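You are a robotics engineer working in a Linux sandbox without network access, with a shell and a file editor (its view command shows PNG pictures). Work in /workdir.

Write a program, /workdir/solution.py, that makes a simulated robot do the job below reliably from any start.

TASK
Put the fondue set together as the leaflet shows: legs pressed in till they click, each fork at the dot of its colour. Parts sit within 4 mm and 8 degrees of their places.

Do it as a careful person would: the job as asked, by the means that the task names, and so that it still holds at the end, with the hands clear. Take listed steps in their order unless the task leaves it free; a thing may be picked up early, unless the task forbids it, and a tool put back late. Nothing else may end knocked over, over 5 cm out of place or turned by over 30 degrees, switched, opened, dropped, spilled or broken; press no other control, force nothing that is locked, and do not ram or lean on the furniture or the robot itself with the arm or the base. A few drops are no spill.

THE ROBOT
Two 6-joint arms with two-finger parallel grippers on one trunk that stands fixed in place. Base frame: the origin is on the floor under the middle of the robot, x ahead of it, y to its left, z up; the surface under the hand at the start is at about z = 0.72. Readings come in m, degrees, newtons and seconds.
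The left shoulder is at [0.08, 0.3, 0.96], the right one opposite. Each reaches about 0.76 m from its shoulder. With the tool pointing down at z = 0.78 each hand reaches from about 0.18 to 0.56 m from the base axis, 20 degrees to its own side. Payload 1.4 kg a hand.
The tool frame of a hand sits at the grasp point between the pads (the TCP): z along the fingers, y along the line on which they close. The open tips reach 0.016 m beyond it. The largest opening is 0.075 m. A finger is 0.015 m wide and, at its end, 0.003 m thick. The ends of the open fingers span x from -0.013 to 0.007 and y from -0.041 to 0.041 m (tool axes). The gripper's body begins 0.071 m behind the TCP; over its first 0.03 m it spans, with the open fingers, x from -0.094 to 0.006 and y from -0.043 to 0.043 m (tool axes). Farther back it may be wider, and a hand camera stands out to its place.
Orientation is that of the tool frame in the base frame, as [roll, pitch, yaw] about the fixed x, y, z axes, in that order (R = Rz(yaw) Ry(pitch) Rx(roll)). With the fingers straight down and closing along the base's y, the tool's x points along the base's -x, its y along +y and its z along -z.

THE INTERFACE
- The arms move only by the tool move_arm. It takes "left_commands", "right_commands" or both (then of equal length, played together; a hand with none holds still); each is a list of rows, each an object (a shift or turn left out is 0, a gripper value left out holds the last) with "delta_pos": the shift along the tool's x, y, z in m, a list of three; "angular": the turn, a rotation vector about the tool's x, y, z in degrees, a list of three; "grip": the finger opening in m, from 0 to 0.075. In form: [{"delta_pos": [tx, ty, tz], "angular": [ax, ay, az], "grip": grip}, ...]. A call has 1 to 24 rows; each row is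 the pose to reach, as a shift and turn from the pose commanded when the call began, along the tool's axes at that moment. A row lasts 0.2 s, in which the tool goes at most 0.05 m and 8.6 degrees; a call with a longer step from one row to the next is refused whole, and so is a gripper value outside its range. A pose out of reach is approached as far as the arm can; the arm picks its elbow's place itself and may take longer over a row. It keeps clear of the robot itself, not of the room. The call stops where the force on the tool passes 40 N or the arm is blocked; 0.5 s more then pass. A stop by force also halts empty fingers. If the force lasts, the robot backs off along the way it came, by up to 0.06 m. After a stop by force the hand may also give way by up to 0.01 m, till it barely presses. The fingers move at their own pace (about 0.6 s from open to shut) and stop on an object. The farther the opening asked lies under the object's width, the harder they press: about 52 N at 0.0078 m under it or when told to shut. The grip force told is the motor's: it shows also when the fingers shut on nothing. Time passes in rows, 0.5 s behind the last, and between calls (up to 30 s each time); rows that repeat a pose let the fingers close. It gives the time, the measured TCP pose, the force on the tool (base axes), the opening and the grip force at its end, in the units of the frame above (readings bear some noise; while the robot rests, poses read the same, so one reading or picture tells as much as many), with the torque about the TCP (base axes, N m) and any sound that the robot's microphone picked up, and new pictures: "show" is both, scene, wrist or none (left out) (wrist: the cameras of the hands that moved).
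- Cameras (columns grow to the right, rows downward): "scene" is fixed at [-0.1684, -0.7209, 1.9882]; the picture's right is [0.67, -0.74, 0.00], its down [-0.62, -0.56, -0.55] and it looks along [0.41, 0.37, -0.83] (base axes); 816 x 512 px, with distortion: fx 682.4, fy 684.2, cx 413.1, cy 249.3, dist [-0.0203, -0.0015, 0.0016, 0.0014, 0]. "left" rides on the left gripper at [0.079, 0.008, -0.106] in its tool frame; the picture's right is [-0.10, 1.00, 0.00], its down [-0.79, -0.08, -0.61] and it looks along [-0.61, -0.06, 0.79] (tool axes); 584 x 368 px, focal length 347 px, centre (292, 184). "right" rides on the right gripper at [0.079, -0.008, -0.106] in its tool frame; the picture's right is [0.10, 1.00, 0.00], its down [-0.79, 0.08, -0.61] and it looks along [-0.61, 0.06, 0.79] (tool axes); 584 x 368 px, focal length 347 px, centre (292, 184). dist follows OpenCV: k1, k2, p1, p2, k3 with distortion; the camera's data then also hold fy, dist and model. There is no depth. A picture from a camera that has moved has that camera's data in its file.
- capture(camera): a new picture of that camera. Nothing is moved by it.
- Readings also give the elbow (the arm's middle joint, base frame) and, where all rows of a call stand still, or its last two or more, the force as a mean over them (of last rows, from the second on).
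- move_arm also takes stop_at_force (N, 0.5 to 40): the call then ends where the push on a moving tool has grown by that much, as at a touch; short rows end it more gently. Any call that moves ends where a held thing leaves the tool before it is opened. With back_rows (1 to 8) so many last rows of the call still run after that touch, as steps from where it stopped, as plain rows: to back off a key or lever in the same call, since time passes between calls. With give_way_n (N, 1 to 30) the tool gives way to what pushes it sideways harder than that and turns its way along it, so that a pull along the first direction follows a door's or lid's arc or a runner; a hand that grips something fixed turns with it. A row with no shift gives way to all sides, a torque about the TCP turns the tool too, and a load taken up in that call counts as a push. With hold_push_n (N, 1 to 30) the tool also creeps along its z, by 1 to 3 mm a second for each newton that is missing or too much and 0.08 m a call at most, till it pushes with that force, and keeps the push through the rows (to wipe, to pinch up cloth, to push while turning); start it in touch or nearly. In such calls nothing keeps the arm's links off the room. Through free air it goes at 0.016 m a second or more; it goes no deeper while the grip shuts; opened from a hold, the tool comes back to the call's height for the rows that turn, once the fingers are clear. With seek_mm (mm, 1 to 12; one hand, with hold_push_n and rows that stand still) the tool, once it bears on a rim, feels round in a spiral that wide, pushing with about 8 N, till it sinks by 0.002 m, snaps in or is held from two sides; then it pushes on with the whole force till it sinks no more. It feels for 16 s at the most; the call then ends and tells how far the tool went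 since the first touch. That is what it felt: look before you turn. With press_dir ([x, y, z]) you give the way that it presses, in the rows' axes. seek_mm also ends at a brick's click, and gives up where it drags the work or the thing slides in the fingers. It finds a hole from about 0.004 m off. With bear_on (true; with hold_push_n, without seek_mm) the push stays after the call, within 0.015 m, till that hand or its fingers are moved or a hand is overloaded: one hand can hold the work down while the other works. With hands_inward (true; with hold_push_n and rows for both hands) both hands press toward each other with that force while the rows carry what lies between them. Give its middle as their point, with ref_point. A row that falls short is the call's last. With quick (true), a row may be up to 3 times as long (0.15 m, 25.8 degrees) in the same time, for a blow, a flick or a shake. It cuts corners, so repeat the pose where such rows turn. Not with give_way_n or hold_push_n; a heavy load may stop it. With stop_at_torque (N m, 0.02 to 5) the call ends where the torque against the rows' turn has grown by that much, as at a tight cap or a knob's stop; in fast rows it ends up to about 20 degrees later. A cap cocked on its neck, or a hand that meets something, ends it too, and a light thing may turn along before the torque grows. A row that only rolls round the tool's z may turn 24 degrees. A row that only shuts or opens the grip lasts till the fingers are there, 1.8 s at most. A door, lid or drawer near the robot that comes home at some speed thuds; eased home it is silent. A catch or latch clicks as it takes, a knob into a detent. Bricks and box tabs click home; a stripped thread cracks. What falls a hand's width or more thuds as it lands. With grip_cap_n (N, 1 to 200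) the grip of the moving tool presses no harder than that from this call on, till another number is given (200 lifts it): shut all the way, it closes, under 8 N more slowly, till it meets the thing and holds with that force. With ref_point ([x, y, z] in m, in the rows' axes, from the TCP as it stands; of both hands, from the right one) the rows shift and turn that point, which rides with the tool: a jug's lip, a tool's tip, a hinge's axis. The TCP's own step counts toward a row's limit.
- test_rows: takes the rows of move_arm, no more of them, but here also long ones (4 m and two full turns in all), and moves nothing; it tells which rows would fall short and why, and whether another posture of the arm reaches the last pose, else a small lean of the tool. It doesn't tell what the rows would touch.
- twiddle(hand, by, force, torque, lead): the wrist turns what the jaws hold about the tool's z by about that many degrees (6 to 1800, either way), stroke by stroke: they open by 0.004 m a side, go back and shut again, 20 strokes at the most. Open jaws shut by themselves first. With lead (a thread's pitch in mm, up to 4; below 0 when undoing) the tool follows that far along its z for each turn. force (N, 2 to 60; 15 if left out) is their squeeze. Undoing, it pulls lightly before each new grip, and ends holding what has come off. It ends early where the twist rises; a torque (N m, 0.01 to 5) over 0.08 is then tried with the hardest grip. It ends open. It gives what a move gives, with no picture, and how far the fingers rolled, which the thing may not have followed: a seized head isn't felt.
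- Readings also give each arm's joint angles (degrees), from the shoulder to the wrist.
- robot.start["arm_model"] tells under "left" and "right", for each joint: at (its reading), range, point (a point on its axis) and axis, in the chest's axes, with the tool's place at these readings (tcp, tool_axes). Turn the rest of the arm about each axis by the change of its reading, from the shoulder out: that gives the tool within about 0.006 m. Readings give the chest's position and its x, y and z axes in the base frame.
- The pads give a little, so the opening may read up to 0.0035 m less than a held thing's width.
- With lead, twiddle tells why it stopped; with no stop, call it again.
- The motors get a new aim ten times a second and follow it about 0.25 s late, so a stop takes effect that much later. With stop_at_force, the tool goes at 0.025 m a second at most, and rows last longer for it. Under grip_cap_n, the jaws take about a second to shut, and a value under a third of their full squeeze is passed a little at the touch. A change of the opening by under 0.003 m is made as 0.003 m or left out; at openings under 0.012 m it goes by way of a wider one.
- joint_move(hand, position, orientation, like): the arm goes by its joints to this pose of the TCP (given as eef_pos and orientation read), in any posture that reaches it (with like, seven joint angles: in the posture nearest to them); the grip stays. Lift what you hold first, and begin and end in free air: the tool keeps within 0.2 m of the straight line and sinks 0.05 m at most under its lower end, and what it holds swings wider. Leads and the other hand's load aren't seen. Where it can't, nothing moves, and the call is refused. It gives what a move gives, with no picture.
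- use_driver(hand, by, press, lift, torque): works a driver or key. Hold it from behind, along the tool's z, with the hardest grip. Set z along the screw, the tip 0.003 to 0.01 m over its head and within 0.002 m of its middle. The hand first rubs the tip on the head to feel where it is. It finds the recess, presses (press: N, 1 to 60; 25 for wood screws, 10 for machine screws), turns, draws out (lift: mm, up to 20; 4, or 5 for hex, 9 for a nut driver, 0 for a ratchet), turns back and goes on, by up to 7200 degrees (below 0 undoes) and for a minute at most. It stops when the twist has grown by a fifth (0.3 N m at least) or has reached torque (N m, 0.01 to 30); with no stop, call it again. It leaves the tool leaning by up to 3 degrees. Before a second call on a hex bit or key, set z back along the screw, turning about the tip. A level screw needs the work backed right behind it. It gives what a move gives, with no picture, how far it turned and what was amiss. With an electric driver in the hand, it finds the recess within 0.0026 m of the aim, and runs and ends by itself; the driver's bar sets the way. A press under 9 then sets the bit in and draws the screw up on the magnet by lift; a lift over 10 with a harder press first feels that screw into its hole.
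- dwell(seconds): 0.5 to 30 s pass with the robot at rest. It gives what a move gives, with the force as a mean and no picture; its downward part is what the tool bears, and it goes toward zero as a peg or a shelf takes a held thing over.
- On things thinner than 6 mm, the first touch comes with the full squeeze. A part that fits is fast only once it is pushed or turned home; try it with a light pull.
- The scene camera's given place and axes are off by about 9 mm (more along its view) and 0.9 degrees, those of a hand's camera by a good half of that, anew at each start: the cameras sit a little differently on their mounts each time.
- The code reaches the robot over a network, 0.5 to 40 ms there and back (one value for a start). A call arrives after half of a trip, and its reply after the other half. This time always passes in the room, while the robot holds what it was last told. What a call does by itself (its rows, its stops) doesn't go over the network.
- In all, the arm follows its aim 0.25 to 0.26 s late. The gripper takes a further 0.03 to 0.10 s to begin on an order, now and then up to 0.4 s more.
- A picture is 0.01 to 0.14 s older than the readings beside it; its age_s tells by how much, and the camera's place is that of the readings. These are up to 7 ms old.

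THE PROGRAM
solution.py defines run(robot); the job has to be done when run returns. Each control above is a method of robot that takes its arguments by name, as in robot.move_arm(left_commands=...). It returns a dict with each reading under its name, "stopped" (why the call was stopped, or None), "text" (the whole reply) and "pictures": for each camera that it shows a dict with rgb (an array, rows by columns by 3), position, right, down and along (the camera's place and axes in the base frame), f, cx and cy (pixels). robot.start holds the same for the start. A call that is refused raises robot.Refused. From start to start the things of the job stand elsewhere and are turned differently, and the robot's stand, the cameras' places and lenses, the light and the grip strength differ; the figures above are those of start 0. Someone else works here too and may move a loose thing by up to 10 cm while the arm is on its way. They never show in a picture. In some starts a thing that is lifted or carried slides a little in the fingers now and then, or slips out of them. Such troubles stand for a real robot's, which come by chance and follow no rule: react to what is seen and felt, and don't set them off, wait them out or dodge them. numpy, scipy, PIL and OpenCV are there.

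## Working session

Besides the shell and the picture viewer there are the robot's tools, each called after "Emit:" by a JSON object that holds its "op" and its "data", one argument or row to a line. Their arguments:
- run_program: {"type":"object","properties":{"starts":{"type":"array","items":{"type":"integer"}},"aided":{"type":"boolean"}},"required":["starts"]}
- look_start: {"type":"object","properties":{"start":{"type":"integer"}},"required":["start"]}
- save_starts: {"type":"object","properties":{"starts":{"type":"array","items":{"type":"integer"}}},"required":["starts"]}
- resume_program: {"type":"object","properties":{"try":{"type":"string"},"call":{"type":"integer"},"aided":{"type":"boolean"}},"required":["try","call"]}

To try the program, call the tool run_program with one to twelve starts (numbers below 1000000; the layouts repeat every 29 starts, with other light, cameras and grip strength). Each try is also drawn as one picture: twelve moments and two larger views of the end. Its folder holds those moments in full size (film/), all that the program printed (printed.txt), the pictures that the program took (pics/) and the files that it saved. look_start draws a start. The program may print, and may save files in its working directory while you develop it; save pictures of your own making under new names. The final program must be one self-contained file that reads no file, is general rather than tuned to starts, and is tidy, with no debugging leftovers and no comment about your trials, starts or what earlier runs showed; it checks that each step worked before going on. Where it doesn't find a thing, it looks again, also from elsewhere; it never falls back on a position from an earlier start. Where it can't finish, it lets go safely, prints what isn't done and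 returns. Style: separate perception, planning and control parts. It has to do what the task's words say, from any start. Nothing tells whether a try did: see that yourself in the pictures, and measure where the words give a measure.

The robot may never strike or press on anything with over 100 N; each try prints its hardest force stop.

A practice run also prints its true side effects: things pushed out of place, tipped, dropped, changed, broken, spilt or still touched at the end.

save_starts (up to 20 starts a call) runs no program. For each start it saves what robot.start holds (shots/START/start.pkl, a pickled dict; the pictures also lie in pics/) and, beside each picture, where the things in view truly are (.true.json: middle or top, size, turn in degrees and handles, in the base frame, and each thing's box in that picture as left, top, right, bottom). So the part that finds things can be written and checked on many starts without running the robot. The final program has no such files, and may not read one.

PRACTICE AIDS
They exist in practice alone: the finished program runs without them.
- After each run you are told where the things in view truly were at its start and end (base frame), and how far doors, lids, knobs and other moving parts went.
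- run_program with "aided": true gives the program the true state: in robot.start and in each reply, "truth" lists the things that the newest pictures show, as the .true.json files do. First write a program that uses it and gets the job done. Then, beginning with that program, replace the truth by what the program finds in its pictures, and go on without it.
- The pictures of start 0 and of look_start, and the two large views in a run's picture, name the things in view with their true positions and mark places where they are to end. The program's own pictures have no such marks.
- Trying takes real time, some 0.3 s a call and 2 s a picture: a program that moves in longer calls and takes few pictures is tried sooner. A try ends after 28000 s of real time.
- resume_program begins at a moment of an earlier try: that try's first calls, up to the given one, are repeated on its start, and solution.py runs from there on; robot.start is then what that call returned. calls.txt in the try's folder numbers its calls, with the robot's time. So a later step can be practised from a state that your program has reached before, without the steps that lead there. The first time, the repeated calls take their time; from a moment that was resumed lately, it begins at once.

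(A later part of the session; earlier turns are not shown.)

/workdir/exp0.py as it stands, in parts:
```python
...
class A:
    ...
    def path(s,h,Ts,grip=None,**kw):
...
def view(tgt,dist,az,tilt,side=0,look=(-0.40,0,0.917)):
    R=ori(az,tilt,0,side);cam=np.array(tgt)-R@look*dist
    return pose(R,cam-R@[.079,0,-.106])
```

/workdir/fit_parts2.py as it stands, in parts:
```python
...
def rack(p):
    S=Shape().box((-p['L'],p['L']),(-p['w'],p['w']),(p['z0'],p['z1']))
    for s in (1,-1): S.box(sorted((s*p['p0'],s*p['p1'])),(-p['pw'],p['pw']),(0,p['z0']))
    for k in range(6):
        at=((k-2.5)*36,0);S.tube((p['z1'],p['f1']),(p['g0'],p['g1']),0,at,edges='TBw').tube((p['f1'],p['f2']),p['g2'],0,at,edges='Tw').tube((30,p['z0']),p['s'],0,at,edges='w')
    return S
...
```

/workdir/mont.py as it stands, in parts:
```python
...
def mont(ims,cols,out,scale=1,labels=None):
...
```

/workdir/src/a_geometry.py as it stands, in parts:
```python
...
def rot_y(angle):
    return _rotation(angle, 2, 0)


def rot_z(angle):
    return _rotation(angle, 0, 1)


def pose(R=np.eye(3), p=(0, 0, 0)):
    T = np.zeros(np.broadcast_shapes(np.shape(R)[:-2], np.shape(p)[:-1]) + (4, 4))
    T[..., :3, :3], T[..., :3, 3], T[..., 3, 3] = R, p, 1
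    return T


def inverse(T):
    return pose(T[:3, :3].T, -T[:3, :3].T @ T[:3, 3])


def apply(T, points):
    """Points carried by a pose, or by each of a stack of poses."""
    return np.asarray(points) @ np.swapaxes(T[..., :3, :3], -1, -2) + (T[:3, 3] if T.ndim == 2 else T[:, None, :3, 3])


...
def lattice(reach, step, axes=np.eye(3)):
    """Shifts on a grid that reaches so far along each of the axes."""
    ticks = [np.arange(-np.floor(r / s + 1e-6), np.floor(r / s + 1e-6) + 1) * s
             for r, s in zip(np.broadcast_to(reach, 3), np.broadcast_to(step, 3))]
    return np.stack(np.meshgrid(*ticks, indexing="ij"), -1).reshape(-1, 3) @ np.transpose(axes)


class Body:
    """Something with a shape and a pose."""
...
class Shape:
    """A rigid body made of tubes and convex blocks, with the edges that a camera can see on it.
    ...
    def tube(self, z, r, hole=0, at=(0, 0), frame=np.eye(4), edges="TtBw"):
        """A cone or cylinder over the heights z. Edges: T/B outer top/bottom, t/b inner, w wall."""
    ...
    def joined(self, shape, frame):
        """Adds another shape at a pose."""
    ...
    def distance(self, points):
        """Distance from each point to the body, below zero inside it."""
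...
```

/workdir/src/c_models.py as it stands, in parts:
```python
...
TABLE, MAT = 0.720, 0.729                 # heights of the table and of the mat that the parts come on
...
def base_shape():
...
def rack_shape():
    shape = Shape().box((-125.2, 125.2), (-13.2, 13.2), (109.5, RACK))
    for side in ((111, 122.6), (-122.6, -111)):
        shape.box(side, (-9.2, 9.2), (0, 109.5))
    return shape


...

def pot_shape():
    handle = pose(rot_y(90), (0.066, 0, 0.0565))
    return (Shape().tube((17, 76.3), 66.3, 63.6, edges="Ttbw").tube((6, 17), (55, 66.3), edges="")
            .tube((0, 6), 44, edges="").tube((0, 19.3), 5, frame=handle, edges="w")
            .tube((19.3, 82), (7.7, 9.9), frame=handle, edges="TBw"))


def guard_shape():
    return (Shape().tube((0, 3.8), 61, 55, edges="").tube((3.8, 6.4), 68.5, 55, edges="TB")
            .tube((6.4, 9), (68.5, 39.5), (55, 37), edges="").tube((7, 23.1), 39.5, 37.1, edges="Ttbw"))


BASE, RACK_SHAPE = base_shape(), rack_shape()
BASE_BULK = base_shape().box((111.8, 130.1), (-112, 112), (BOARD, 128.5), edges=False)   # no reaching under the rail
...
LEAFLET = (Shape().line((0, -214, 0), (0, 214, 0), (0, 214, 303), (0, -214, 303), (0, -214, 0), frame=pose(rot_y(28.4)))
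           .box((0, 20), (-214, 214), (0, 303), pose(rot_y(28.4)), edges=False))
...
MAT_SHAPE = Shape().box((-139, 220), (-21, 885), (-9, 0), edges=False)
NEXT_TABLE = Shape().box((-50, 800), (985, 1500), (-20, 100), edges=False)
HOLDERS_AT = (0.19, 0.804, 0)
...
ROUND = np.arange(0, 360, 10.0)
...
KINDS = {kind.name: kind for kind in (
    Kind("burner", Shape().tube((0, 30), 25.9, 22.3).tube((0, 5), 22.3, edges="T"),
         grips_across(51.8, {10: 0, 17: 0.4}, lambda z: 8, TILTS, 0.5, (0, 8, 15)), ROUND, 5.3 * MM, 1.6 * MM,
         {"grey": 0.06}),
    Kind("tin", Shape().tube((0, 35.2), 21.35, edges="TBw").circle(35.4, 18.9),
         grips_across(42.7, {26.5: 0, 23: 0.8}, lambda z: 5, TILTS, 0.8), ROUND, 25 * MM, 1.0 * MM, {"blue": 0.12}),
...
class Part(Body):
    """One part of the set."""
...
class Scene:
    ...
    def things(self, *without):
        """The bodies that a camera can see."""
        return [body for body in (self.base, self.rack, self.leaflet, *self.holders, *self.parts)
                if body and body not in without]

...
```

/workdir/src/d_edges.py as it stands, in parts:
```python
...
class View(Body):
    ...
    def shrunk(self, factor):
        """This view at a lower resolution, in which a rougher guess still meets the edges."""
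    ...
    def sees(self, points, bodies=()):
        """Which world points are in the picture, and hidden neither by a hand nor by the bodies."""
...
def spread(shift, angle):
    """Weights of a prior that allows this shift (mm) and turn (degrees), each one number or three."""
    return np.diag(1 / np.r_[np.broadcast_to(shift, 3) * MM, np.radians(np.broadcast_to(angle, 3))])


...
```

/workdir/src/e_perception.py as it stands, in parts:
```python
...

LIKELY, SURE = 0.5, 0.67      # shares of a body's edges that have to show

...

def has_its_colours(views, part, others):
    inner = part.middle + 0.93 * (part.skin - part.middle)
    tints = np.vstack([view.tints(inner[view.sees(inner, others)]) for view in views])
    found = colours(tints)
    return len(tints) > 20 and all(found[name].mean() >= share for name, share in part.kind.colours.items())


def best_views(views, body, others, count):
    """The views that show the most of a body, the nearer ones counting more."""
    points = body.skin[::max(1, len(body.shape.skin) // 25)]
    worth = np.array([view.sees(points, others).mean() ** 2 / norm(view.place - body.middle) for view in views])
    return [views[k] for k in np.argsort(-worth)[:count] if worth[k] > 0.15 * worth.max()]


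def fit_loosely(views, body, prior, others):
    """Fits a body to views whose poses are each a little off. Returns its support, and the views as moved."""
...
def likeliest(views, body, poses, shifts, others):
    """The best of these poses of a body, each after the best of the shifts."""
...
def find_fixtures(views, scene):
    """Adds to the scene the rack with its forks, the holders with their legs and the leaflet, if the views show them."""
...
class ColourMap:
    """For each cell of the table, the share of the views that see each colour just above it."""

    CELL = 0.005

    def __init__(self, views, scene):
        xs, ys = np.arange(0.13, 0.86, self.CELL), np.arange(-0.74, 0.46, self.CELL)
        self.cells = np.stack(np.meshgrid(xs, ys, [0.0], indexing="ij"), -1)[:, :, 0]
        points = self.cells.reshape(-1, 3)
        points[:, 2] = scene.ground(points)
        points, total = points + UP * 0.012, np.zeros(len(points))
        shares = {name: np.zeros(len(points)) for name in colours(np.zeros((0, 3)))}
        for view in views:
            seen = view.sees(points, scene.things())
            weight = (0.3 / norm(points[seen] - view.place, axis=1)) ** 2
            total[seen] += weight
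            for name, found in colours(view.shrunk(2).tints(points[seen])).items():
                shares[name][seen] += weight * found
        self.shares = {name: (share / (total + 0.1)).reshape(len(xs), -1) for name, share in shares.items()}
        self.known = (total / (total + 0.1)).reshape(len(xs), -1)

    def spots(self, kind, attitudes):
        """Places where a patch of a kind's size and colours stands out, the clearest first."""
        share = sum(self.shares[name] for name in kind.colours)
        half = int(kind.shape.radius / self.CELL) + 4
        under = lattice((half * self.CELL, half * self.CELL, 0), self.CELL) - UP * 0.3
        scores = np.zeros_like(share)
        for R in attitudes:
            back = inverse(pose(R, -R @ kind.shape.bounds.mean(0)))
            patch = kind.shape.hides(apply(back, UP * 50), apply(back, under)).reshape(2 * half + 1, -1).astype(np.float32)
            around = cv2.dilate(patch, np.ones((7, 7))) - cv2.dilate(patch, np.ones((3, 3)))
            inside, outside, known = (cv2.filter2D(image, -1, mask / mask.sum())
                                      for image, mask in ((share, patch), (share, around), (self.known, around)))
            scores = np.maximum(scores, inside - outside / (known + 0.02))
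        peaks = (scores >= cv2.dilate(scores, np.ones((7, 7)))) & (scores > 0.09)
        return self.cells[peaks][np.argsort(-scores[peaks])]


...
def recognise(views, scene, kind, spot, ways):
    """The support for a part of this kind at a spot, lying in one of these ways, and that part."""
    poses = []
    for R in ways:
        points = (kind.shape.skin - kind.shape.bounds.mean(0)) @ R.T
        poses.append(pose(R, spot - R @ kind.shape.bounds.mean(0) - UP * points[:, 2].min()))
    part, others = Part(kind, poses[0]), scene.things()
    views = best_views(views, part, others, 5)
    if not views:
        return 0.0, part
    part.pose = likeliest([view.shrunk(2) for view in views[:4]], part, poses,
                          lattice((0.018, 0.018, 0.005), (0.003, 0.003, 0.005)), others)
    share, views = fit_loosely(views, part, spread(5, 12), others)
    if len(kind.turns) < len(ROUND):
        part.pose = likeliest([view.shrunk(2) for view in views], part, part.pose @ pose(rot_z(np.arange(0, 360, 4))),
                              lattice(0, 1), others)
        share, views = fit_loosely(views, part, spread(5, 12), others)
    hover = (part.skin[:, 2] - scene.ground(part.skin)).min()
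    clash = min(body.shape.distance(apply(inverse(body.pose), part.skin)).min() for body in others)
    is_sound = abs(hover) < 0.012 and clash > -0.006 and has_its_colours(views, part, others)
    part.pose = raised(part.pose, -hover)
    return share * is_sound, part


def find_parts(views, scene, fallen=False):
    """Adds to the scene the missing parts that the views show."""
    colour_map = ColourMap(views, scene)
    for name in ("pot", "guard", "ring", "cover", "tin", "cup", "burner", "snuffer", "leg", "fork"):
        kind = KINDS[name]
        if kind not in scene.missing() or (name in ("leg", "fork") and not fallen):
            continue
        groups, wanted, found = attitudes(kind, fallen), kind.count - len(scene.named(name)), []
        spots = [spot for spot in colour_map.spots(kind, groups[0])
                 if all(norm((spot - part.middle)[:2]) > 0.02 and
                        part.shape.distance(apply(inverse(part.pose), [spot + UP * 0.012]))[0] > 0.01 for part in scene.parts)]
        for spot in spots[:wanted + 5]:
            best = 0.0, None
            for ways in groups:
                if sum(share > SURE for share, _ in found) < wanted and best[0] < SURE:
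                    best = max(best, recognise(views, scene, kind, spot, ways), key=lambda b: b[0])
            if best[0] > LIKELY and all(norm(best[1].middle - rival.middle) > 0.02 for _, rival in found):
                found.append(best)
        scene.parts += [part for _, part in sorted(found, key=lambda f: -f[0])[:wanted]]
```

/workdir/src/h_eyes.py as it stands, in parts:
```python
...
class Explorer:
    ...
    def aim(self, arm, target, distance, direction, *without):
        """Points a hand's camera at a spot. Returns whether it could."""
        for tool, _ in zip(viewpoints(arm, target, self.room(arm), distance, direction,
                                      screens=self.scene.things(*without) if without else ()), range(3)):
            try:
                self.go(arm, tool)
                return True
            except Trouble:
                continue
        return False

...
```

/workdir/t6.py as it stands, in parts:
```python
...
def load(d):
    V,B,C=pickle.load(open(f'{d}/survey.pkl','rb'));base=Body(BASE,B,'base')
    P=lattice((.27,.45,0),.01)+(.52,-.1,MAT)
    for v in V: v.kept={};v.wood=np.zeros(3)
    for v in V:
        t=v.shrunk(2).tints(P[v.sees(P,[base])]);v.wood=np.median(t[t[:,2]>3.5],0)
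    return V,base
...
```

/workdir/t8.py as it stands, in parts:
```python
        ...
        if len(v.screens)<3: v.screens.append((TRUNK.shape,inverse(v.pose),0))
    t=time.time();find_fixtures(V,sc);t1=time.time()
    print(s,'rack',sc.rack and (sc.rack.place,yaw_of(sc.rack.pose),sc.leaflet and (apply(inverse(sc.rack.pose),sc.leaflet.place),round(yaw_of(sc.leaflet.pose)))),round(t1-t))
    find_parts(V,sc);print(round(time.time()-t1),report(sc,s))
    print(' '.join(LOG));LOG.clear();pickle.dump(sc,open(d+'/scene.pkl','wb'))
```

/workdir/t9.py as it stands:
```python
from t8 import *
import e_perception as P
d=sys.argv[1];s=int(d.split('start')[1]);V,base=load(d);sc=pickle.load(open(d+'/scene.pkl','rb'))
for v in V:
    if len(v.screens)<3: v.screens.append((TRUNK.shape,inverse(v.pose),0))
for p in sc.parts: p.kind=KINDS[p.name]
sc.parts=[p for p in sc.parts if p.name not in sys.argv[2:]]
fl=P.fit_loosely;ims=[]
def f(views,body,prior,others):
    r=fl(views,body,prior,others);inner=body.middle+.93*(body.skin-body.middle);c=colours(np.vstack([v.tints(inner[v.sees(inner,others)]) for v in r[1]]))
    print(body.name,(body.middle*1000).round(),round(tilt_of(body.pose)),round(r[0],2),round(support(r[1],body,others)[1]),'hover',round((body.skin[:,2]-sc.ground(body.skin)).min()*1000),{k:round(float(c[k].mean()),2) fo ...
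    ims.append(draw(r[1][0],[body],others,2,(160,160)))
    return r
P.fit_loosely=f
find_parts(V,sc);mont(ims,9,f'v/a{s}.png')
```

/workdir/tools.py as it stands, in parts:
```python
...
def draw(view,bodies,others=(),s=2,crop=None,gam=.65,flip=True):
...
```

Emit:
{"op": "run_program", "data": {
  "starts": [1,7,6,28]
}}

```text
start 1: the program ran to its end; ended at 148 s after 72 calls; force stops 0; side effects: none; picture: runs/010_start1/film.png
truly, at the start (base frame, m): fondue base middle [0.385, -0.16, 0.799], turned -90.0 degrees; fondue burner middle [0.592, -0.231, 0.739], turned -11.0 degrees; fuel tin middle [0.187, -0.345, 0.743], turned 132.0 degrees; burner cover middle [0.59, -0.393, 0.738], turned 180.0 degrees; flame snuffer middle [0.371, -0.639, 0.733], turned -152.0 degrees; pot ring middle [0.292, -0.475, 0.736], turned -90.0 degrees; fondue pot middle [0.372, 0.233, 0.767], turned 67.0 degrees; splash guard middle [0.47, -0.48, 0.741], turned -90.0 degrees; sauce cup middle [0.234, 0.063, 0.746], turned 31.0 degrees; sauce cup middle [0.358, 0.085, 0.746], turned 2.0 degrees; sauce cup middle [0.709, 0.285, 0.737], turned 9.0 degrees; sauce cup middle [0.701, 0.131, 0.737], turned 99.0 degrees; red fondue fork middle [0.363, -0.587, 0.835], turned -90.0 degrees; orange fondue fork middle [0.255, -0.587, 0.835], turned -90.0 degrees; yellow fondue fork middle [0.435, -0.587, 0.835], turned -90.0 degrees; blue fondue fork middle [0.399, -0.587, 0.835], turned -90.0 degrees
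truly, at the end (base frame, m): fondue base middle [0.385, -0.16, 0.799], turned -90.0 degrees; fondue burner middle [0.592, -0.231, 0.739], turned -11.0 degrees; fuel tin middle [0.187, -0.345, 0.743], turned 132.0 degrees; burner cover middle [0.59, -0.393, 0.738], turned 180.0 degrees; flame snuffer middle [0.371, -0.639, 0.733], turned -152.0 degrees; pot ring middle [0.292, -0.475, 0.736], turned -90.0 degrees; fondue pot middle [0.372, 0.233, 0.767], turned 67.0 degrees; splash guard middle [0.47, -0.48, 0.741], turned -90.0 degrees; sauce cup middle [0.234, 0.063, 0.746], turned 31.0 degrees; sauce cup middle [0.358, 0.085, 0.746], turned 2.0 degrees; sauce cup middle [0.709, 0.285, 0.737], turned 9.0 degrees; sauce cup middle [0.701, 0.131, 0.737], turned 99.0 degrees; red fondue fork middle [0.363, -0.587, 0.835], turned -90.0 degrees; orange fondue fork middle [0.255, -0.587, 0.835], turned -90.0 degrees; yellow fondue fork middle [0.435, -0.587, 0.835], turned -90.0 degrees; green fondue fork middle [0.291, -0.587, 0.835], turned -90.0 degrees
32 ['snuffer'] [7, 7] 222 56

start 7: the program ran to its end; ended at 147 s after 71 calls; force stops 0; side effects: none; picture: runs/010_start7/film.png
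truly, at the start (base frame, m): fondue base middle [0.385, -0.11, 0.799], turned -90.0 degrees; fondue burner middle [0.665, -0.098, 0.735], turned 26.0 degrees; fuel tin middle [0.25, -0.31, 0.747], turned -90.0 degrees; burner cover middle [0.42, -0.31, 0.742], turned -90.0 degrees; flame snuffer middle [0.36, -0.586, 0.733], turned 92.0 degrees; pot ring middle [0.292, -0.425, 0.736], turned -90.0 degrees; fondue pot middle [0.247, 0.293, 0.767], turned 176.0 degrees; splash guard middle [0.47, -0.43, 0.741], turned -90.0 degrees; sauce cup middle [0.304, 0.105, 0.746], turned -156.0 degrees; sauce cup middle [0.631, -0.012, 0.737], turned -161.0 degrees; sauce cup middle [0.714, 0.241, 0.737], turned 153.0 degrees; red fondue fork middle [0.363, -0.537, 0.835], turned -90.0 degrees; yellow fondue fork middle [0.435, -0.537, 0.835], turned -90.0 degrees; green fondue fork middle [0.291, -0.537, 0.835], turned -90.0 degrees; blue fondue fork middle [0.399, -0.537, 0.835], turned -90.0 degrees; white fondue fork middle [0.327, -0.537, 0.835], turned -90.0 degrees
truly, at the end (base frame, m): fondue base middle [0.385, -0.11, 0.799], turned -90.0 degrees; burner cover middle [0.42, -0.31, 0.742], turned -90.0 degrees; flame snuffer middle [0.36, -0.586, 0.733], turned 92.0 degrees; pot ring middle [0.292, -0.425, 0.736], turned -90.0 degrees; fondue pot middle [0.247, 0.293, 0.767], turned 176.0 degrees; splash guard middle [0.47, -0.43, 0.741], turned -90.0 degrees; sauce cup middle [0.197, 0.092, 0.744], turned -67.0 degrees; sauce cup middle [0.304, 0.105, 0.746], turned -156.0 degrees; sauce cup middle [0.631, -0.012, 0.737], turned -161.0 degrees; sauce cup middle [0.714, 0.241, 0.737], turned 153.0 degrees; red fondue fork middle [0.363, -0.537, 0.835],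 turned -90.0 degrees; yellow fondue fork middle [0.435, -0.537, 0.835], turned -90.0 degrees; green fondue fork middle [0.291, -0.537, 0.835], turned -90.0 degrees; blue fondue fork middle [0.399, -0.537, 0.835], turned -90.0 degrees; white fondue fork middle [0.327, -0.537, 0.835], turned -90.0 degrees; stand leg middle [0.53, 0.31, 0.777], turned -90.0 degrees
32 ['pot'] [7, 7] 259 93

start 6: the program ran to its end; ended at 81 s after 47 calls; force stops 0; side effects: none; picture: runs/010_start6/film.png
truly, at the start (base frame, m): fondue base middle [0.385, -0.035, 0.799], turned -89.0 degrees; fondue burner middle [0.583, -0.161, 0.74], turned 104.0 degrees; fuel tin middle [0.191, -0.243, 0.743], turned -122.0 degrees; burner cover middle [0.422, -0.235, 0.742], turned -89.0 degrees; flame snuffer middle [0.283, -0.225, 0.742], turned 89.0 degrees; pot ring middle [0.296, -0.352, 0.736], turned -89.0 degrees; fondue pot middle [0.322, 0.329, 0.767], turned 91.0 degrees; splash guard middle [0.474, -0.354, 0.741], turned -89.0 degrees; sauce cup middle [0.338, 0.189, 0.746], turned -89.0 degrees; sauce cup middle [0.417, 0.211, 0.746], turned 53.0 degrees; sauce cup middle [0.667, -0.034, 0.737], turned 58.0 degrees; red fondue fork middle [0.368, -0.463, 0.835], turned -89.0 degrees; orange fondue fork middle [0.26, -0.464, 0.835], turned -89.0 degrees; yellow fondue fork middle [0.44, -0.462, 0.835], turned -89.0 degrees; green fondue fork middle [0.296, -0.464, 0.835], turned -89.0 degrees; blue fondue fork middle [0.404, -0.462, 0.835], turned -89.0 degrees
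truly, at the end (base frame, m): fondue base middle [0.385, -0.035, 0.799], turned -89.0 degrees; fondue burner middle [0.583, -0.161, 0.74], turned 104.0 degrees; fuel tin middle [0.191, -0.243, 0.743], turned -122.0 degrees; burner cover middle [0.422, -0.235, 0.742], turned -89.0 degrees; flame snuffer middle [0.283, -0.225, 0.742], turned 89.0 degrees; pot ring middle [0.296, -0.352, 0.736], turned -89.0 degrees; fondue pot middle [0.322, 0.329, 0.767], turned 91.0 degrees; splash guard middle [0.474, -0.354, 0.741], turned -89.0 degrees; sauce cup middle [0.232, 0.182, 0.746], turned -58.0 degrees; sauce cup middle [0.338, 0.189, 0.746], turned -89.0 degrees; sauce cup middle [0.417, 0.211, 0.746], turned 53.0 degrees; sauce cup middle [0.667, -0.034, 0.737], turned 58.0 degrees; red fondue fork middle [0.368, -0.463, 0.835], turned -89.0 degrees; orange fondue fork middle [0.26, -0.464, 0.835], turned -89.0 degrees; yellow fondue fork middle [0.44, -0.462, 0.835], turned -89.0 degrees; green fondue fork middle [0.296, -0.464, 0.835], turned -89.0 degrees
24 [] [7, 7] 156 44

start 28: the program ran to its end; ended at 140 s after 69 calls; force stops 0; side effects: none; picture: runs/010_start28/film.png
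truly, at the start (base frame, m): fondue base middle [0.485, -0.06, 0.799], turned -90.0 degrees; fondue burner middle [0.682, -0.214, 0.74], turned -25.0 degrees; fuel tin middle [0.318, -0.255, 0.747], turned 156.0 degrees; burner cover middle [0.52, -0.26, 0.742], turned -90.0 degrees; flame snuffer middle [0.393, -0.262, 0.742], turned -58.0 degrees; pot ring middle [0.36, -0.399, 0.736], turned 179.0 degrees; fondue pot middle [0.346, 0.329, 0.767], turned 0.0 degrees; splash guard middle [0.57, -0.38, 0.741], turned -90.0 degrees; sauce cup middle [0.5, 0.291, 0.746], turned -32.0 degrees; sauce cup middle [0.48, 0.167, 0.746], turned 133.0 degrees; sauce cup middle [0.679, -0.087, 0.743], turned -15.0 degrees; sauce cup middle [0.66, 0.212, 0.746], turned -5.0 degrees; red fondue fork middle [0.463, -0.487, 0.835], turned -90.0 degrees; orange fondue fork middle [0.355, -0.487, 0.835], turned -90.0 degrees; yellow fondue fork middle [0.535, -0.487, 0.835], turned -90.0 degrees; green fondue fork middle [0.391, -0.487, 0.835], turned -90.0 degrees
truly, at the end (base frame, m): fondue base middle [0.485, -0.06, 0.799], turned -90.0 degrees; fondue burner middle [0.682, -0.214, 0.74], turned -25.0 degrees; burner cover middle [0.52, -0.26, 0.742], turned -90.0 degrees; flame snuffer middle [0.393, -0.262, 0.742], turned -58.0 degrees; pot ring middle [0.36, -0.399, 0.736], turned 179.0 degrees; fondue pot middle [0.346, 0.329, 0.767], turned 0.0 degrees; splash guard middle [0.57, -0.38, 0.741], turned -90.0 degrees; sauce cup middle [0.5, 0.291, 0.746], turned -32.0 degrees; sauce cup middle [0.48, 0.167, 0.746], turned 133.0 degrees; sauce cup middle [0.679, -0.087, 0.743], turned -15.0 degrees; sauce cup middle [0.66, 0.212, 0.746], turned -5.0 degrees; red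 fondue fork middle [0.463, -0.487, 0.835], turned -90.0 degrees; orange fondue fork middle [0.355, -0.487, 0.835], turned -90.0 degrees; yellow fondue fork middle [0.535, -0.487, 0.835], turned -90.0 degrees; green fondue fork middle [0.391, -0.487, 0.835], turned -90.0 degrees; blue fondue fork middle [0.499, -0.487, 0.835], turned -90.0 degrees
32 ['burner'] [7, 7] 206 53
```

```bash
cd /workdir; python3 - <<'E'
s=open('t6.py').read()
s=s.replace("    for v in V: v.kept={};v.wood=np.zeros(3)\n","    if hasattr(V[0],'wood'): return V,base\n    for v in V: v.kept={};v.wood=np.zeros(3)\n")
open('t6.py','w').write(s)
E
python3 t9.py runs/010_start1 snuffer > o1.txt & (python3 t9.py runs/010_start7 pot; python3 t9.py runs/010_start28 burner) ; wait; cat o1.txt; python3 -c "
from t6 import *
V,b=load('runs/010_start1')
f=lambda V:[np.ascontiguousarray((255*(v.rgb[::-1,::-1,::-1]/255.)**.7).astype(np.uint8)) for v in V]
mont(f(V[-9:]),3,'v/b.png',.75)
ims=[cv2.imread(i)[:320] for i in ['v/a1.png','v/a7.png','v/a28.png']]
cv2.imwrite('v/a.png',np.vstack([np.pad(i,((0,0),(0,1440-i.shape[1]),(0,0))) for i in ims+[cv2.imread('v/b.png')]]))"
```

```text
pot [ 473. -236.  774.] 7 0.21 1101 hover -13 {'grey': 0.07, 'orange': 0.33}
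pot [ 475. -238.  772.] 9 0.24 1113 hover -15 {'grey': 0.08, 'orange': 0.33}
pot [ 412. -245.  792.] 4 0.16 835 hover 5 {'grey': 0.07, 'orange': 0.2}
pot [ 374. -299.  790.] 6 0.19 727 hover 4 {'grey': 0.08, 'orange': 0.07}
pot [492. -22. 793.] 1 0.18 1055 hover 8 {'grey': 0.02, 'orange': 0.5}
pot [ 482. -103.  794.] 1 0.2 976 hover 8 {'grey': 0.03, 'orange': 0.56}
pot [ 486. -168.  778.] 0 0.2 862 hover -7 {'grey': 0.1, 'orange': 0.58}
pot [ 528. -218.  778.] 1 0.26 736 hover -8 {'grey': 0.17, 'orange': 0.37}
pot [447.  -7. 786.] 0 0.14 960 hover 1 {'grey': 0.01, 'orange': 0.47}
pot [483. -50. 784.] 1 0.17 943 hover -1 {'grey': 0.01, 'orange': 0.47}
pot [492. -79. 778.] 3 0.17 961 hover -9 {'grey': 0.01, 'orange': 0.54}
pot [ 512. -105.  778.] 4 0.22 903 hover -12 {'grey': 0.01, 'orange': 0.43}
burner [674. 465. 736.] 20 0.09 360 hover -7 {'grey': 0.94}
burner [676. 463. 737.] 26 0.11 353 hover -8 {'grey': 0.92}
burner [728. 466. 735.] 21 0.08 332 hover -8 {'grey': 0.95}
burner [749. 460. 748.] 28 0.09 333 hover 2 {'grey': 0.95}
burner [610. 464. 737.] 17 0.08 386 hover -5 {'grey': 0.94}
burner [611. 466. 736.] 26 0.08 392 hover -9 {'grey': 0.95}
burner [708. 465. 734.] 22 0.08 338 hover -10 {'grey': 0.94}
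burner [686. 463. 740.] 38 0.08 378 hover -8 {'grey': 0.94}
burner [795. 463. 739.] 24 0.1 284 hover -5 {'grey': 0.97}
burner [798. 463. 739.] 8 0.13 259 hover 1 {'grey': 0.97}
burner [867. 469. 729.] 14 0.18 233 hover -12 {'grey': 0.99}
burner [838. 467. 757.] 22 0.16 178 hover 13 {'grey': 0.98}
snuffer [ 657. -569.  727.] 6 0.59 76 hover -7 {'grey': 0.59}
snuffer [ 648. -572.  730.] 22 0.32 131 hover -6 {'grey': 0.51}
snuffer [194. 134. 727.] 21 0.11 165 hover -9 {'grey': 0.01}
snuffer [163. 163. 732.] 26 0.23 83 hover -4 {'grey': 0.49}
snuffer [ 127. -507.  740.] 2 0.19 107 hover 6 {'grey': 0.79}
snuffer [ 128. -505.  742.] 13 0.19 110 hover 8 {'grey': 0.74}
snuffer [ 717. -178.  732.] 3 0.55 126 hover -2 {'grey': 0.62}
snuffer [ 710. -182.  724.] 40 0.63 125 hover -15 {'grey': 0.24}
snuffer [ 669. -434.  735.] 11 0.18 256 hover 0 {'grey': 0.88}
snuffer [ 661. -465.  733.] 26 0.39 207 hover -3 {'grey': 0.72}
snuffer [ 691. -303.  737.] 9 0.35 230 hover 3 {'grey': 0.67}
snuffer [ 689. -292.  727.] 42 0.37 173 hover -12 {'grey': 0.34}
```

View /workdir/v/a.png

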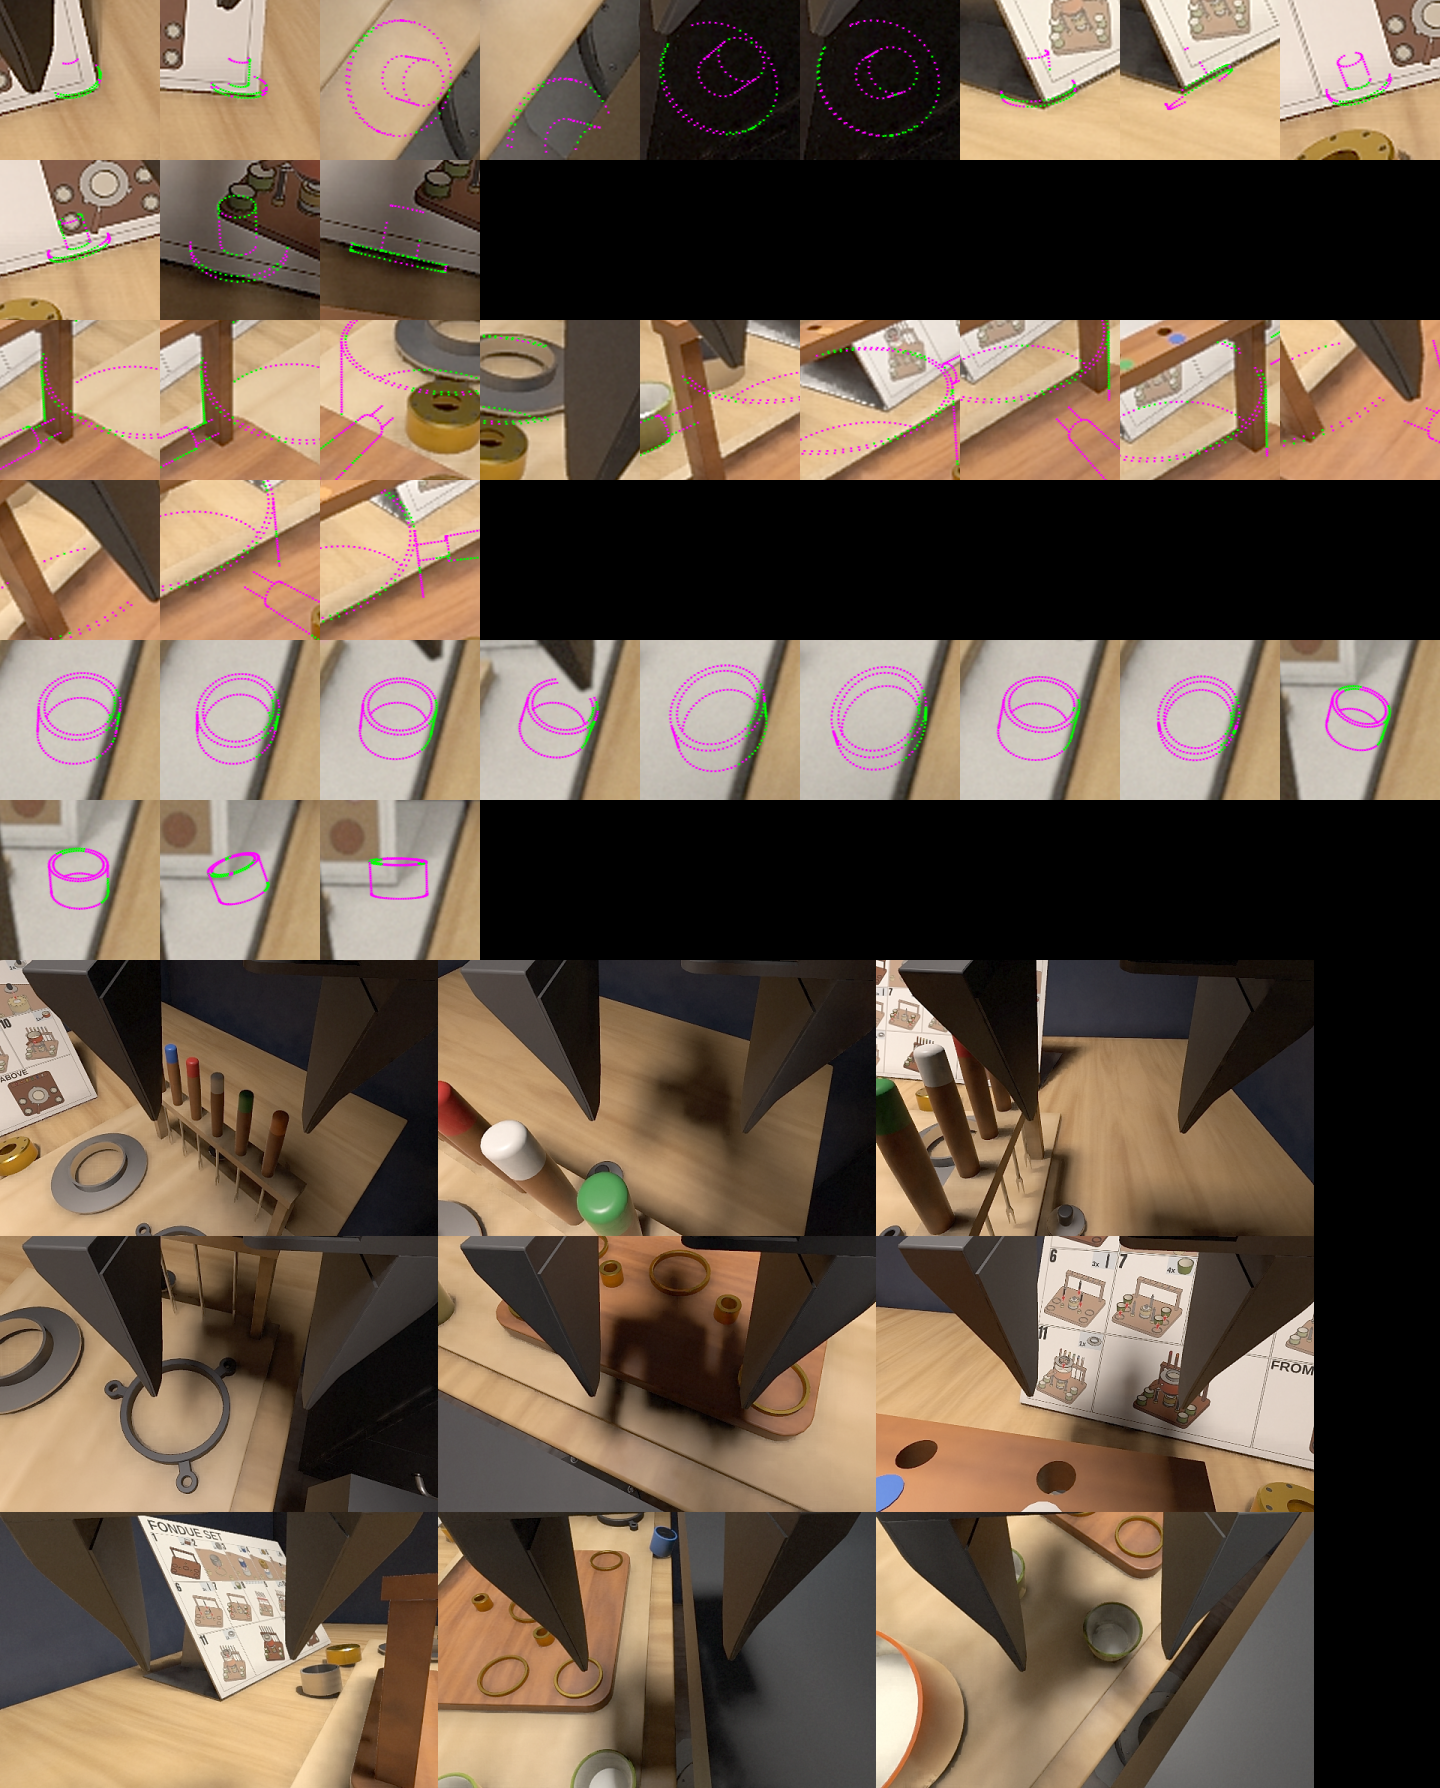

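```bash
cd /workdir; python3 - <<'E'
p='src/e_perception.py';s=open(p).read()
s=s.replace('''        points, total = points + UP * 0.012, np.zeros(len(points))
''','''        on_board, points, total = points[:, 2] > MAT + MM, points + UP * 0.012, np.zeros(len(points))
        free = TABLE_TOP.distance(apply(inverse(scene.rack.pose), points)) < 0.008
        if scene.leaflet:
            free &= LEAFLET.distance(apply(inverse(scene.leaflet.pose), points)) > 0.01
''')
s=s.replace("            seen = view.sees(points, scene.things())\n","            seen = free & view.sees(points, scene.things())\n")
s=s.replace("        self.shares = {name","        shares[\"orange\"][on_board] = 0\n        self.shares = {name")
s=s.replace("spots[:wanted + 5]","spots[:wanted + 7]")
open(p,'w').write(s)
p='src/c_models.py';s=open(p).read()
s=s.replace("NEXT_TABLE =","TABLE_TOP = Shape().box((-164, 700), (-300, 925), (-20, 40), edges=False)\nNEXT_TABLE =")
open(p,'w').write(s)
p='src/h_eyes.py';s=open(p).read()
s=s.replace("screens=self.scene.things(*without) if without else ())","screens=self.scene.things(*without) if self.scene.rack else ())")
open(p,'w').write(s)
s=open('t8.py').read()
s=s.replace("t=time.time();find_fixtures(V,sc);t1=time.time()","""t=time.time()
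    if os.path.exists(d+'/scene.pkl') and not os.environ.get('FULL'):
        sc=pickle.load(open(d+'/scene.pkl','rb'));sc.parts=[Part(KINDS[p.name],p.pose,p.stuck) for p in sc.parts if p.name in('leg','fork')]
    else: find_fixtures(V,sc)
    t1=time.time()""")
s=s.replace("    print(s,'rack'","    0 and print(s,'rack'").replace("print(round(time.time()-t1),","print(s,round(time.time()-t1),")
open('t8.py','w').write(s)
E
python3 t8.py runs/010_start{1,7} runs/009_start{1,19} >o1.txt & python3 t8.py runs/010_start{28,6} runs/009_start{12,23}; wait; cat o1.txt
```

```text
28 16 pot:6/1 guard:5/1 ring:4/1 cover:3/1 tin:3/0 cup:2/-2 cup:6/2 cup:2/1 cup:6/2 burner:3/0 snuffer:8/3 MISSING []
pot0.68 gua0.68 rin0.74 cov0.81 tin0.75 cup0.72 cup0.72 cup0.76 cup0.63 cup0.63 cup0.00 cup0.00 cup0.00 cup0.00 cup0.00 cup0.00 cup0.00 cup0.00 cup0.00 cup0.00 cup0.00 cup0.00 cup0.00 cup0.00 bur0.41 bur0.45 bur0.00 bur0.20 bur0.68 snu0.73
6 17 pot:4/0 guard:6/1 ring:18/1 cover:2/1 tin:4/-1 cup:5/1 cup:4/1 cup:3/2 cup:5/2 burner:6/0 snuffer:4/2 MISSING []
pot0.73 gua0.68 rin0.74 cov0.82 tin0.69 cup0.69 cup0.73 cup0.71 cup0.00 cup0.00 cup0.68 bur0.34 bur0.37 bur0.00 bur0.16 bur0.65 bur0.65 bur0.00 bur0.24 bur0.11 bur0.09 bur0.13 bur0.16 bur0.13 bur0.12 bur0.15 bur0.19 snu0.74
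12 15 pot:5/0 guard:5/1 ring:3/1 cover:1/1 tin:8/1 cup:2/1 cup:4/1 cup:1/-1 cup:4/2 burner:4/1 snuffer:5/-0 MISSING []
pot0.79 gua0.70 rin0.79 cov0.84 tin0.80 cup0.76 cup0.78 cup0.71 cup0.00 cup0.00 cup0.75 bur0.61 bur0.61 bur0.00 bur0.41 bur0.00 bur0.00 bur0.00 bur0.00 bur0.36 bur0.36 bur0.28 bur0.27 bur0.00 bur0.00 bur0.00 bur0.20 snu0.75
23 13 pot:6/0 guard:6/1 ring:6/1 cover:5/1 tin:6/1 cup:4/1 cup:6/1 cup:4/1 cup:11/2 burner:7/3 snuffer:7/2 MISSING []
pot0.71 gua0.68 rin0.83 cov0.82 tin0.77 cup0.81 cup0.74 cup0.75 cup0.74 bur0.15 bur0.18 bur0.65 bur0.65 bur0.00 bur0.00 bur0.24 bur0.20 bur0.00 bur0.19 bur0.00 bur0.20 bur0.00 bur0.17 bur0.00 bur0.00 snu0.74
1 18 pot:4/0 guard:6/1 ring:23/0 cover:2/0 tin:3/0 cup:2/1 cup:2/1 cup:5/1 cup:6/1 burner:4/1 MISSING ['snuffer']
pot0.76 gua0.72 rin0.82 cov0.83 tin0.76 cup0.80 cup0.80 cup0.75 cup0.75 cup0.76 bur0.28 bur0.00 bur0.76 snu0.21 snu0.00 snu0.00 snu0.00 snu0.00 snu0.00 snu0.00 snu0.38 snu0.00 snu0.00 snu0.00 snu0.00 snu0.00 snu0.00 snu0.00 snu0.00
7 43 pot:2/0 guard:5/1 ring:22/0 cover:1/1 tin:8/1 cup:2/1 cup:109/23 cup:3/1 cup:6/1 burner:5/1 snuffer:6/1 MISSING []
pot0.00 pot0.00 pot0.00 pot0.00 pot0.00 pot0.00 pot0.77 gua0.67 rin0.81 cov0.85 tin0.83 cup0.78 cup0.72 cup0.74 cup0.00 cup0.00 cup0.00 cup0.00 cup0.76 bur0.30 bur0.26 bur0.67 snu0.35 snu0.25 snu0.27 snu0.33 snu0.67
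1 13 pot:82/0 guard:7/1 ring:22/0 cover:2/0 tin:3/0 cup:3/1 cup:1/1 cup:5/1 cup:7/2 burner:7/0 MISSING ['snuffer']
pot0.78 gua0.72 rin0.83 cov0.84 tin0.76 cup0.78 cup0.80 cup0.75 cup0.77 bur0.74 snu0.17 snu0.00 snu0.00 snu0.00 snu0.00 snu0.00 snu0.00 snu0.00 snu0.00 snu0.00 snu0.00 snu0.00 snu0.00 snu0.40 snu0.00 snu0.00
19 12 pot:6/0 guard:5/1 ring:3/1 cover:1/1 tin:8/5 cup:5/1 cup:3/0 cup:4/1 cup:4/-2 burner:5/1 snuffer:3/2 MISSING []
pot0.79 gua0.69 rin0.82 cov0.85 tin0.86 cup0.79 cup0.78 cup0.78 cup0.73 bur0.00 bur0.16 bur0.00 bur0.00 bur0.77 snu0.76
```

```bash
cd /workdir; python3 - <<'E'
p='src/c_models.py';s=open(p).read()
a=s.index('def pot_shape');b=s.index('def guard_shape')
s=s[:a]+'''def handle_shape():
    frame = pose(rot_y(90), (0.066, 0, 0.0565))
    return Shape().tube((0, 19.3), 5, frame=frame, edges="w").tube((19.3, 82), (7.7, 9.9), frame=frame, edges="TBw")


def pot_shape():
    return (Shape().tube((17, 76.3), 66.3, 63.6, edges="Ttbw").tube((6, 17), (55, 66.3), edges="")
            .tube((0, 6), 44, edges="").joined(HANDLE, np.eye(4)))


'''+s[b:]
s=s.replace("BASE, RACK_SHAPE = base_shape(), rack_shape()","BASE, RACK_SHAPE, HANDLE = base_shape(), rack_shape(), handle_shape()")
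open(p,'w').write(s)
p='src/e_perception.py';s=open(p).read()
s=s.replace('''    views = best_views(views, part, others, 5)
    if not views:
        return 0.0, part
    part.pose = likeliest([view.shrunk(2) for view in views[:4]], part, poses,
                          lattice((0.018, 0.018, 0.005), (0.003, 0.003, 0.005)), others)
    share, views = fit_loosely(views, part, spread(5, 12), others)
    if len(kind.turns) < len(ROUND):
        part.pose = likeliest([view.shrunk(2) for view in views], part, part.pose @ pose(rot_z(np.arange(0, 360, 4))),
                              lattice(0, 1), others)
        share, views = fit_loosely(views, part, spread(5, 12), others)
''','''    chosen, reach = best_views(views, part, others, 5), 0.013 + 0.17 * kind.shape.radius
    if not chosen:
        return 0.0, part
    part.pose = likeliest([view.shrunk(2) for view in chosen[:4]], part, poses,
                          lattice((reach, reach, 0.005), (0.003, 0.003, 0.005)), others)
    share, moved = fit_loosely(chosen, part, spread(5, 12), others)
    if kind.name == "pot" and share > 0.4:
        part.pose = likeliest([view.shrunk(2) for view in best_views(views, part, others, 10)], Body(HANDLE, part.pose),
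                              part.pose @ pose(rot_z(np.arange(0, 360, 4))), lattice(0, 1), others)
        share, moved = fit_loosely(chosen, part, spread(5, 12), others)
''').replace("has_its_colours(views, part, others)\n    part","has_its_colours(moved, part, others)\n    part")
s=s.replace("def __init__(self, views, scene):","def __init__(self, views, scene, height):").replace("points + UP * 0.012, np.zeros","points + UP * height, np.zeros")
s=s.replace("that see each colour just above it","that see each colour at a height above it")
s=s.replace("peaks = (scores >= cv2.dilate(scores, np.ones((7, 7))))","peaks = (scores >= cv2.dilate(scores, np.ones((half | 1, half | 1))))")
s=s.replace("    colour_map = ColourMap(views, scene)\n","    maps = {}\n")
s=s.replace("        spots = [spot for spot in colour_map.spots(kind, groups[0])","        height = 0.04 if name == \"pot\" else 0.012\n        maps[height] = maps.get(height) or ColourMap(views, scene, height)\n        spots = [spot for spot in maps[height].spots(kind, groups[0])")
s=s.replace("LIKELY, SURE = 0.5, 0.67","LIKELY, SURE = 0.5, 0.6")
open(p,'w').write(s)
E
cat > t10.py <<'E'
from t8 import *
d='runs/010_start1';V,base=load(d);sc=pickle.load(open(d+'/scene.pkl','rb'))
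p=Part(KINDS['snuffer'],pose(p=(.3546,-.644,.72)));o=sc.things()
print(apply(inverse(sc.rack.pose),p.place))
cm=ColourMap(V,sc,.012);print(cm.spots(KINDS['snuffer'],[np.eye(3)])[:12]*1000)
i,j=int((.3546-.13)/.005),int((-.644+.74)/.005);print(cm.shares['grey'][i-5:i+6,j-5:j+6]);print(cm.known[i-5:i+6,j-5:j+6])
print(recognise(V,sc,p.kind,p.place,[np.eye(3)]))
vs=best_views(V,p,o,8);mont([draw(v,[p],o,3,(200,200)) for v in vs],8,'v/a.png')
E
python3 t8.py runs/010_start7 runs/009_start1 > o1.txt & python3 t10.py; wait; cat o1.txt
```

```text
[ 0.022 -0.042 -0.009]
[[ 240.   60.  729.]
 [ 370.   75.  729.]
 [ 465. -445.  729.]
 [ 410. -485.  729.]
 [ 440. -545.  729.]
 [ 730.  110.  720.]
 [ 745.  265.  720.]
 [ 770. -180.  720.]
 [ 355. -655.  720.]
 [ 245. -430.  729.]
 [ 330. -485.  729.]
 [ 600. -250.  720.]]
[[0.    0.    0.    0.    0.    0.    0.    0.    0.    0.    0.   ]
 [0.    0.    0.    0.    0.    0.    0.    0.    0.    0.    0.   ]
 [0.    0.    0.    0.    0.    0.    0.    0.    0.    0.    0.   ]
 [0.    0.    0.    0.475 0.568 0.091 0.    0.    0.    0.    0.16 ]
 [0.    0.    0.471 0.67  0.55  0.376 0.527 0.186 0.192 0.    0.165]
 [0.463 0.46  0.456 0.656 0.591 0.29  0.15  0.119 0.    0.056 0.122]
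 [0.441 0.55  0.547 0.    0.    0.    0.    0.059 0.066 0.    0.063]
 [0.707 0.546 0.582 0.    0.    0.    0.103 0.334 0.068 0.    0.107]
 [0.354 0.579 0.577 0.574 0.677 0.164 0.278 0.064 0.    0.    0.053]
 [0.    0.349 0.535 0.537 0.628 0.45  0.    0.    0.    0.    0.   ]
 [0.    0.    0.363 0.343 0.493 0.    0.    0.    0.    0.    0.   ]]
[[0.958 0.957 0.955 0.913 0.914 0.915 0.945 0.941 0.937 0.938 0.949]
 [0.956 0.956 0.92  0.921 0.922 0.902 0.935 0.941 0.946 0.922 0.952]
 [0.955 0.918 0.897 0.911 0.921 0.929 0.948 0.92  0.921 0.95  0.935]
 [0.955 0.925 0.926 0.927 0.928 0.929 0.919 0.949 0.949 0.929 0.961]
 [0.957 0.925 0.926 0.927 0.862 0.929 0.951 0.928 0.928 0.929 0.96 ]
 [0.955 0.956 0.956 0.944 0.959 0.944 0.944 0.956 0.956 0.957 0.958]
 [0.957 0.946 0.946 0.947 0.947 0.947 0.958 0.955 0.956 0.956 0.955]
 [0.965 0.946 0.942 0.942 0.938 0.952 0.962 0.955 0.948 0.958 0.96 ]
 [0.964 0.941 0.941 0.942 0.946 0.956 0.961 0.951 0.966 0.964 0.961]
 [0.964 0.964 0.945 0.944 0.935 0.953 0.966 0.967 0.967 0.967 0.971]
 [0.963 0.961 0.962 0.964 0.948 0.958 0.966 0.966 0.97  0.97  0.97 ]]
(0.0, <c_models.Part object at 0x7ff96ad36710>)
7 13 pot:2/1 guard:5/1 ring:1/0 cover:1/1 tin:8/1 cup:2/1 cup:109/23 cup:3/1 cup:6/1 burner:5/1 snuffer:6/1 MISSING []
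pot0.76 gua0.67 rin0.81 cov0.85 tin0.83 cup0.78 cup0.72 cup0.74 cup0.00 cup0.00 cup0.00 cup0.00 cup0.76 bur0.30 bur0.26 bur0.67 snu0.35 snu0.25 snu0.67
1 12 pot:4/0 guard:7/1 ring:1/0 cover:2/0 tin:3/0 cup:3/1 cup:1/1 cup:5/1 cup:7/2 burner:7/0 MISSING ['snuffer']
pot0.77 gua0.72 rin0.83 cov0.84 tin0.76 cup0.78 cup0.80 cup0.75 cup0.77 bur0.74 snu0.22 snu0.00 snu0.00 snu0.00 snu0.00 snu0.00 snu0.00 snu0.40 snu0.00 snu0.00 snu0.00 snu0.39 snu0.00 snu0.00 snu0.00 snu0.00
```

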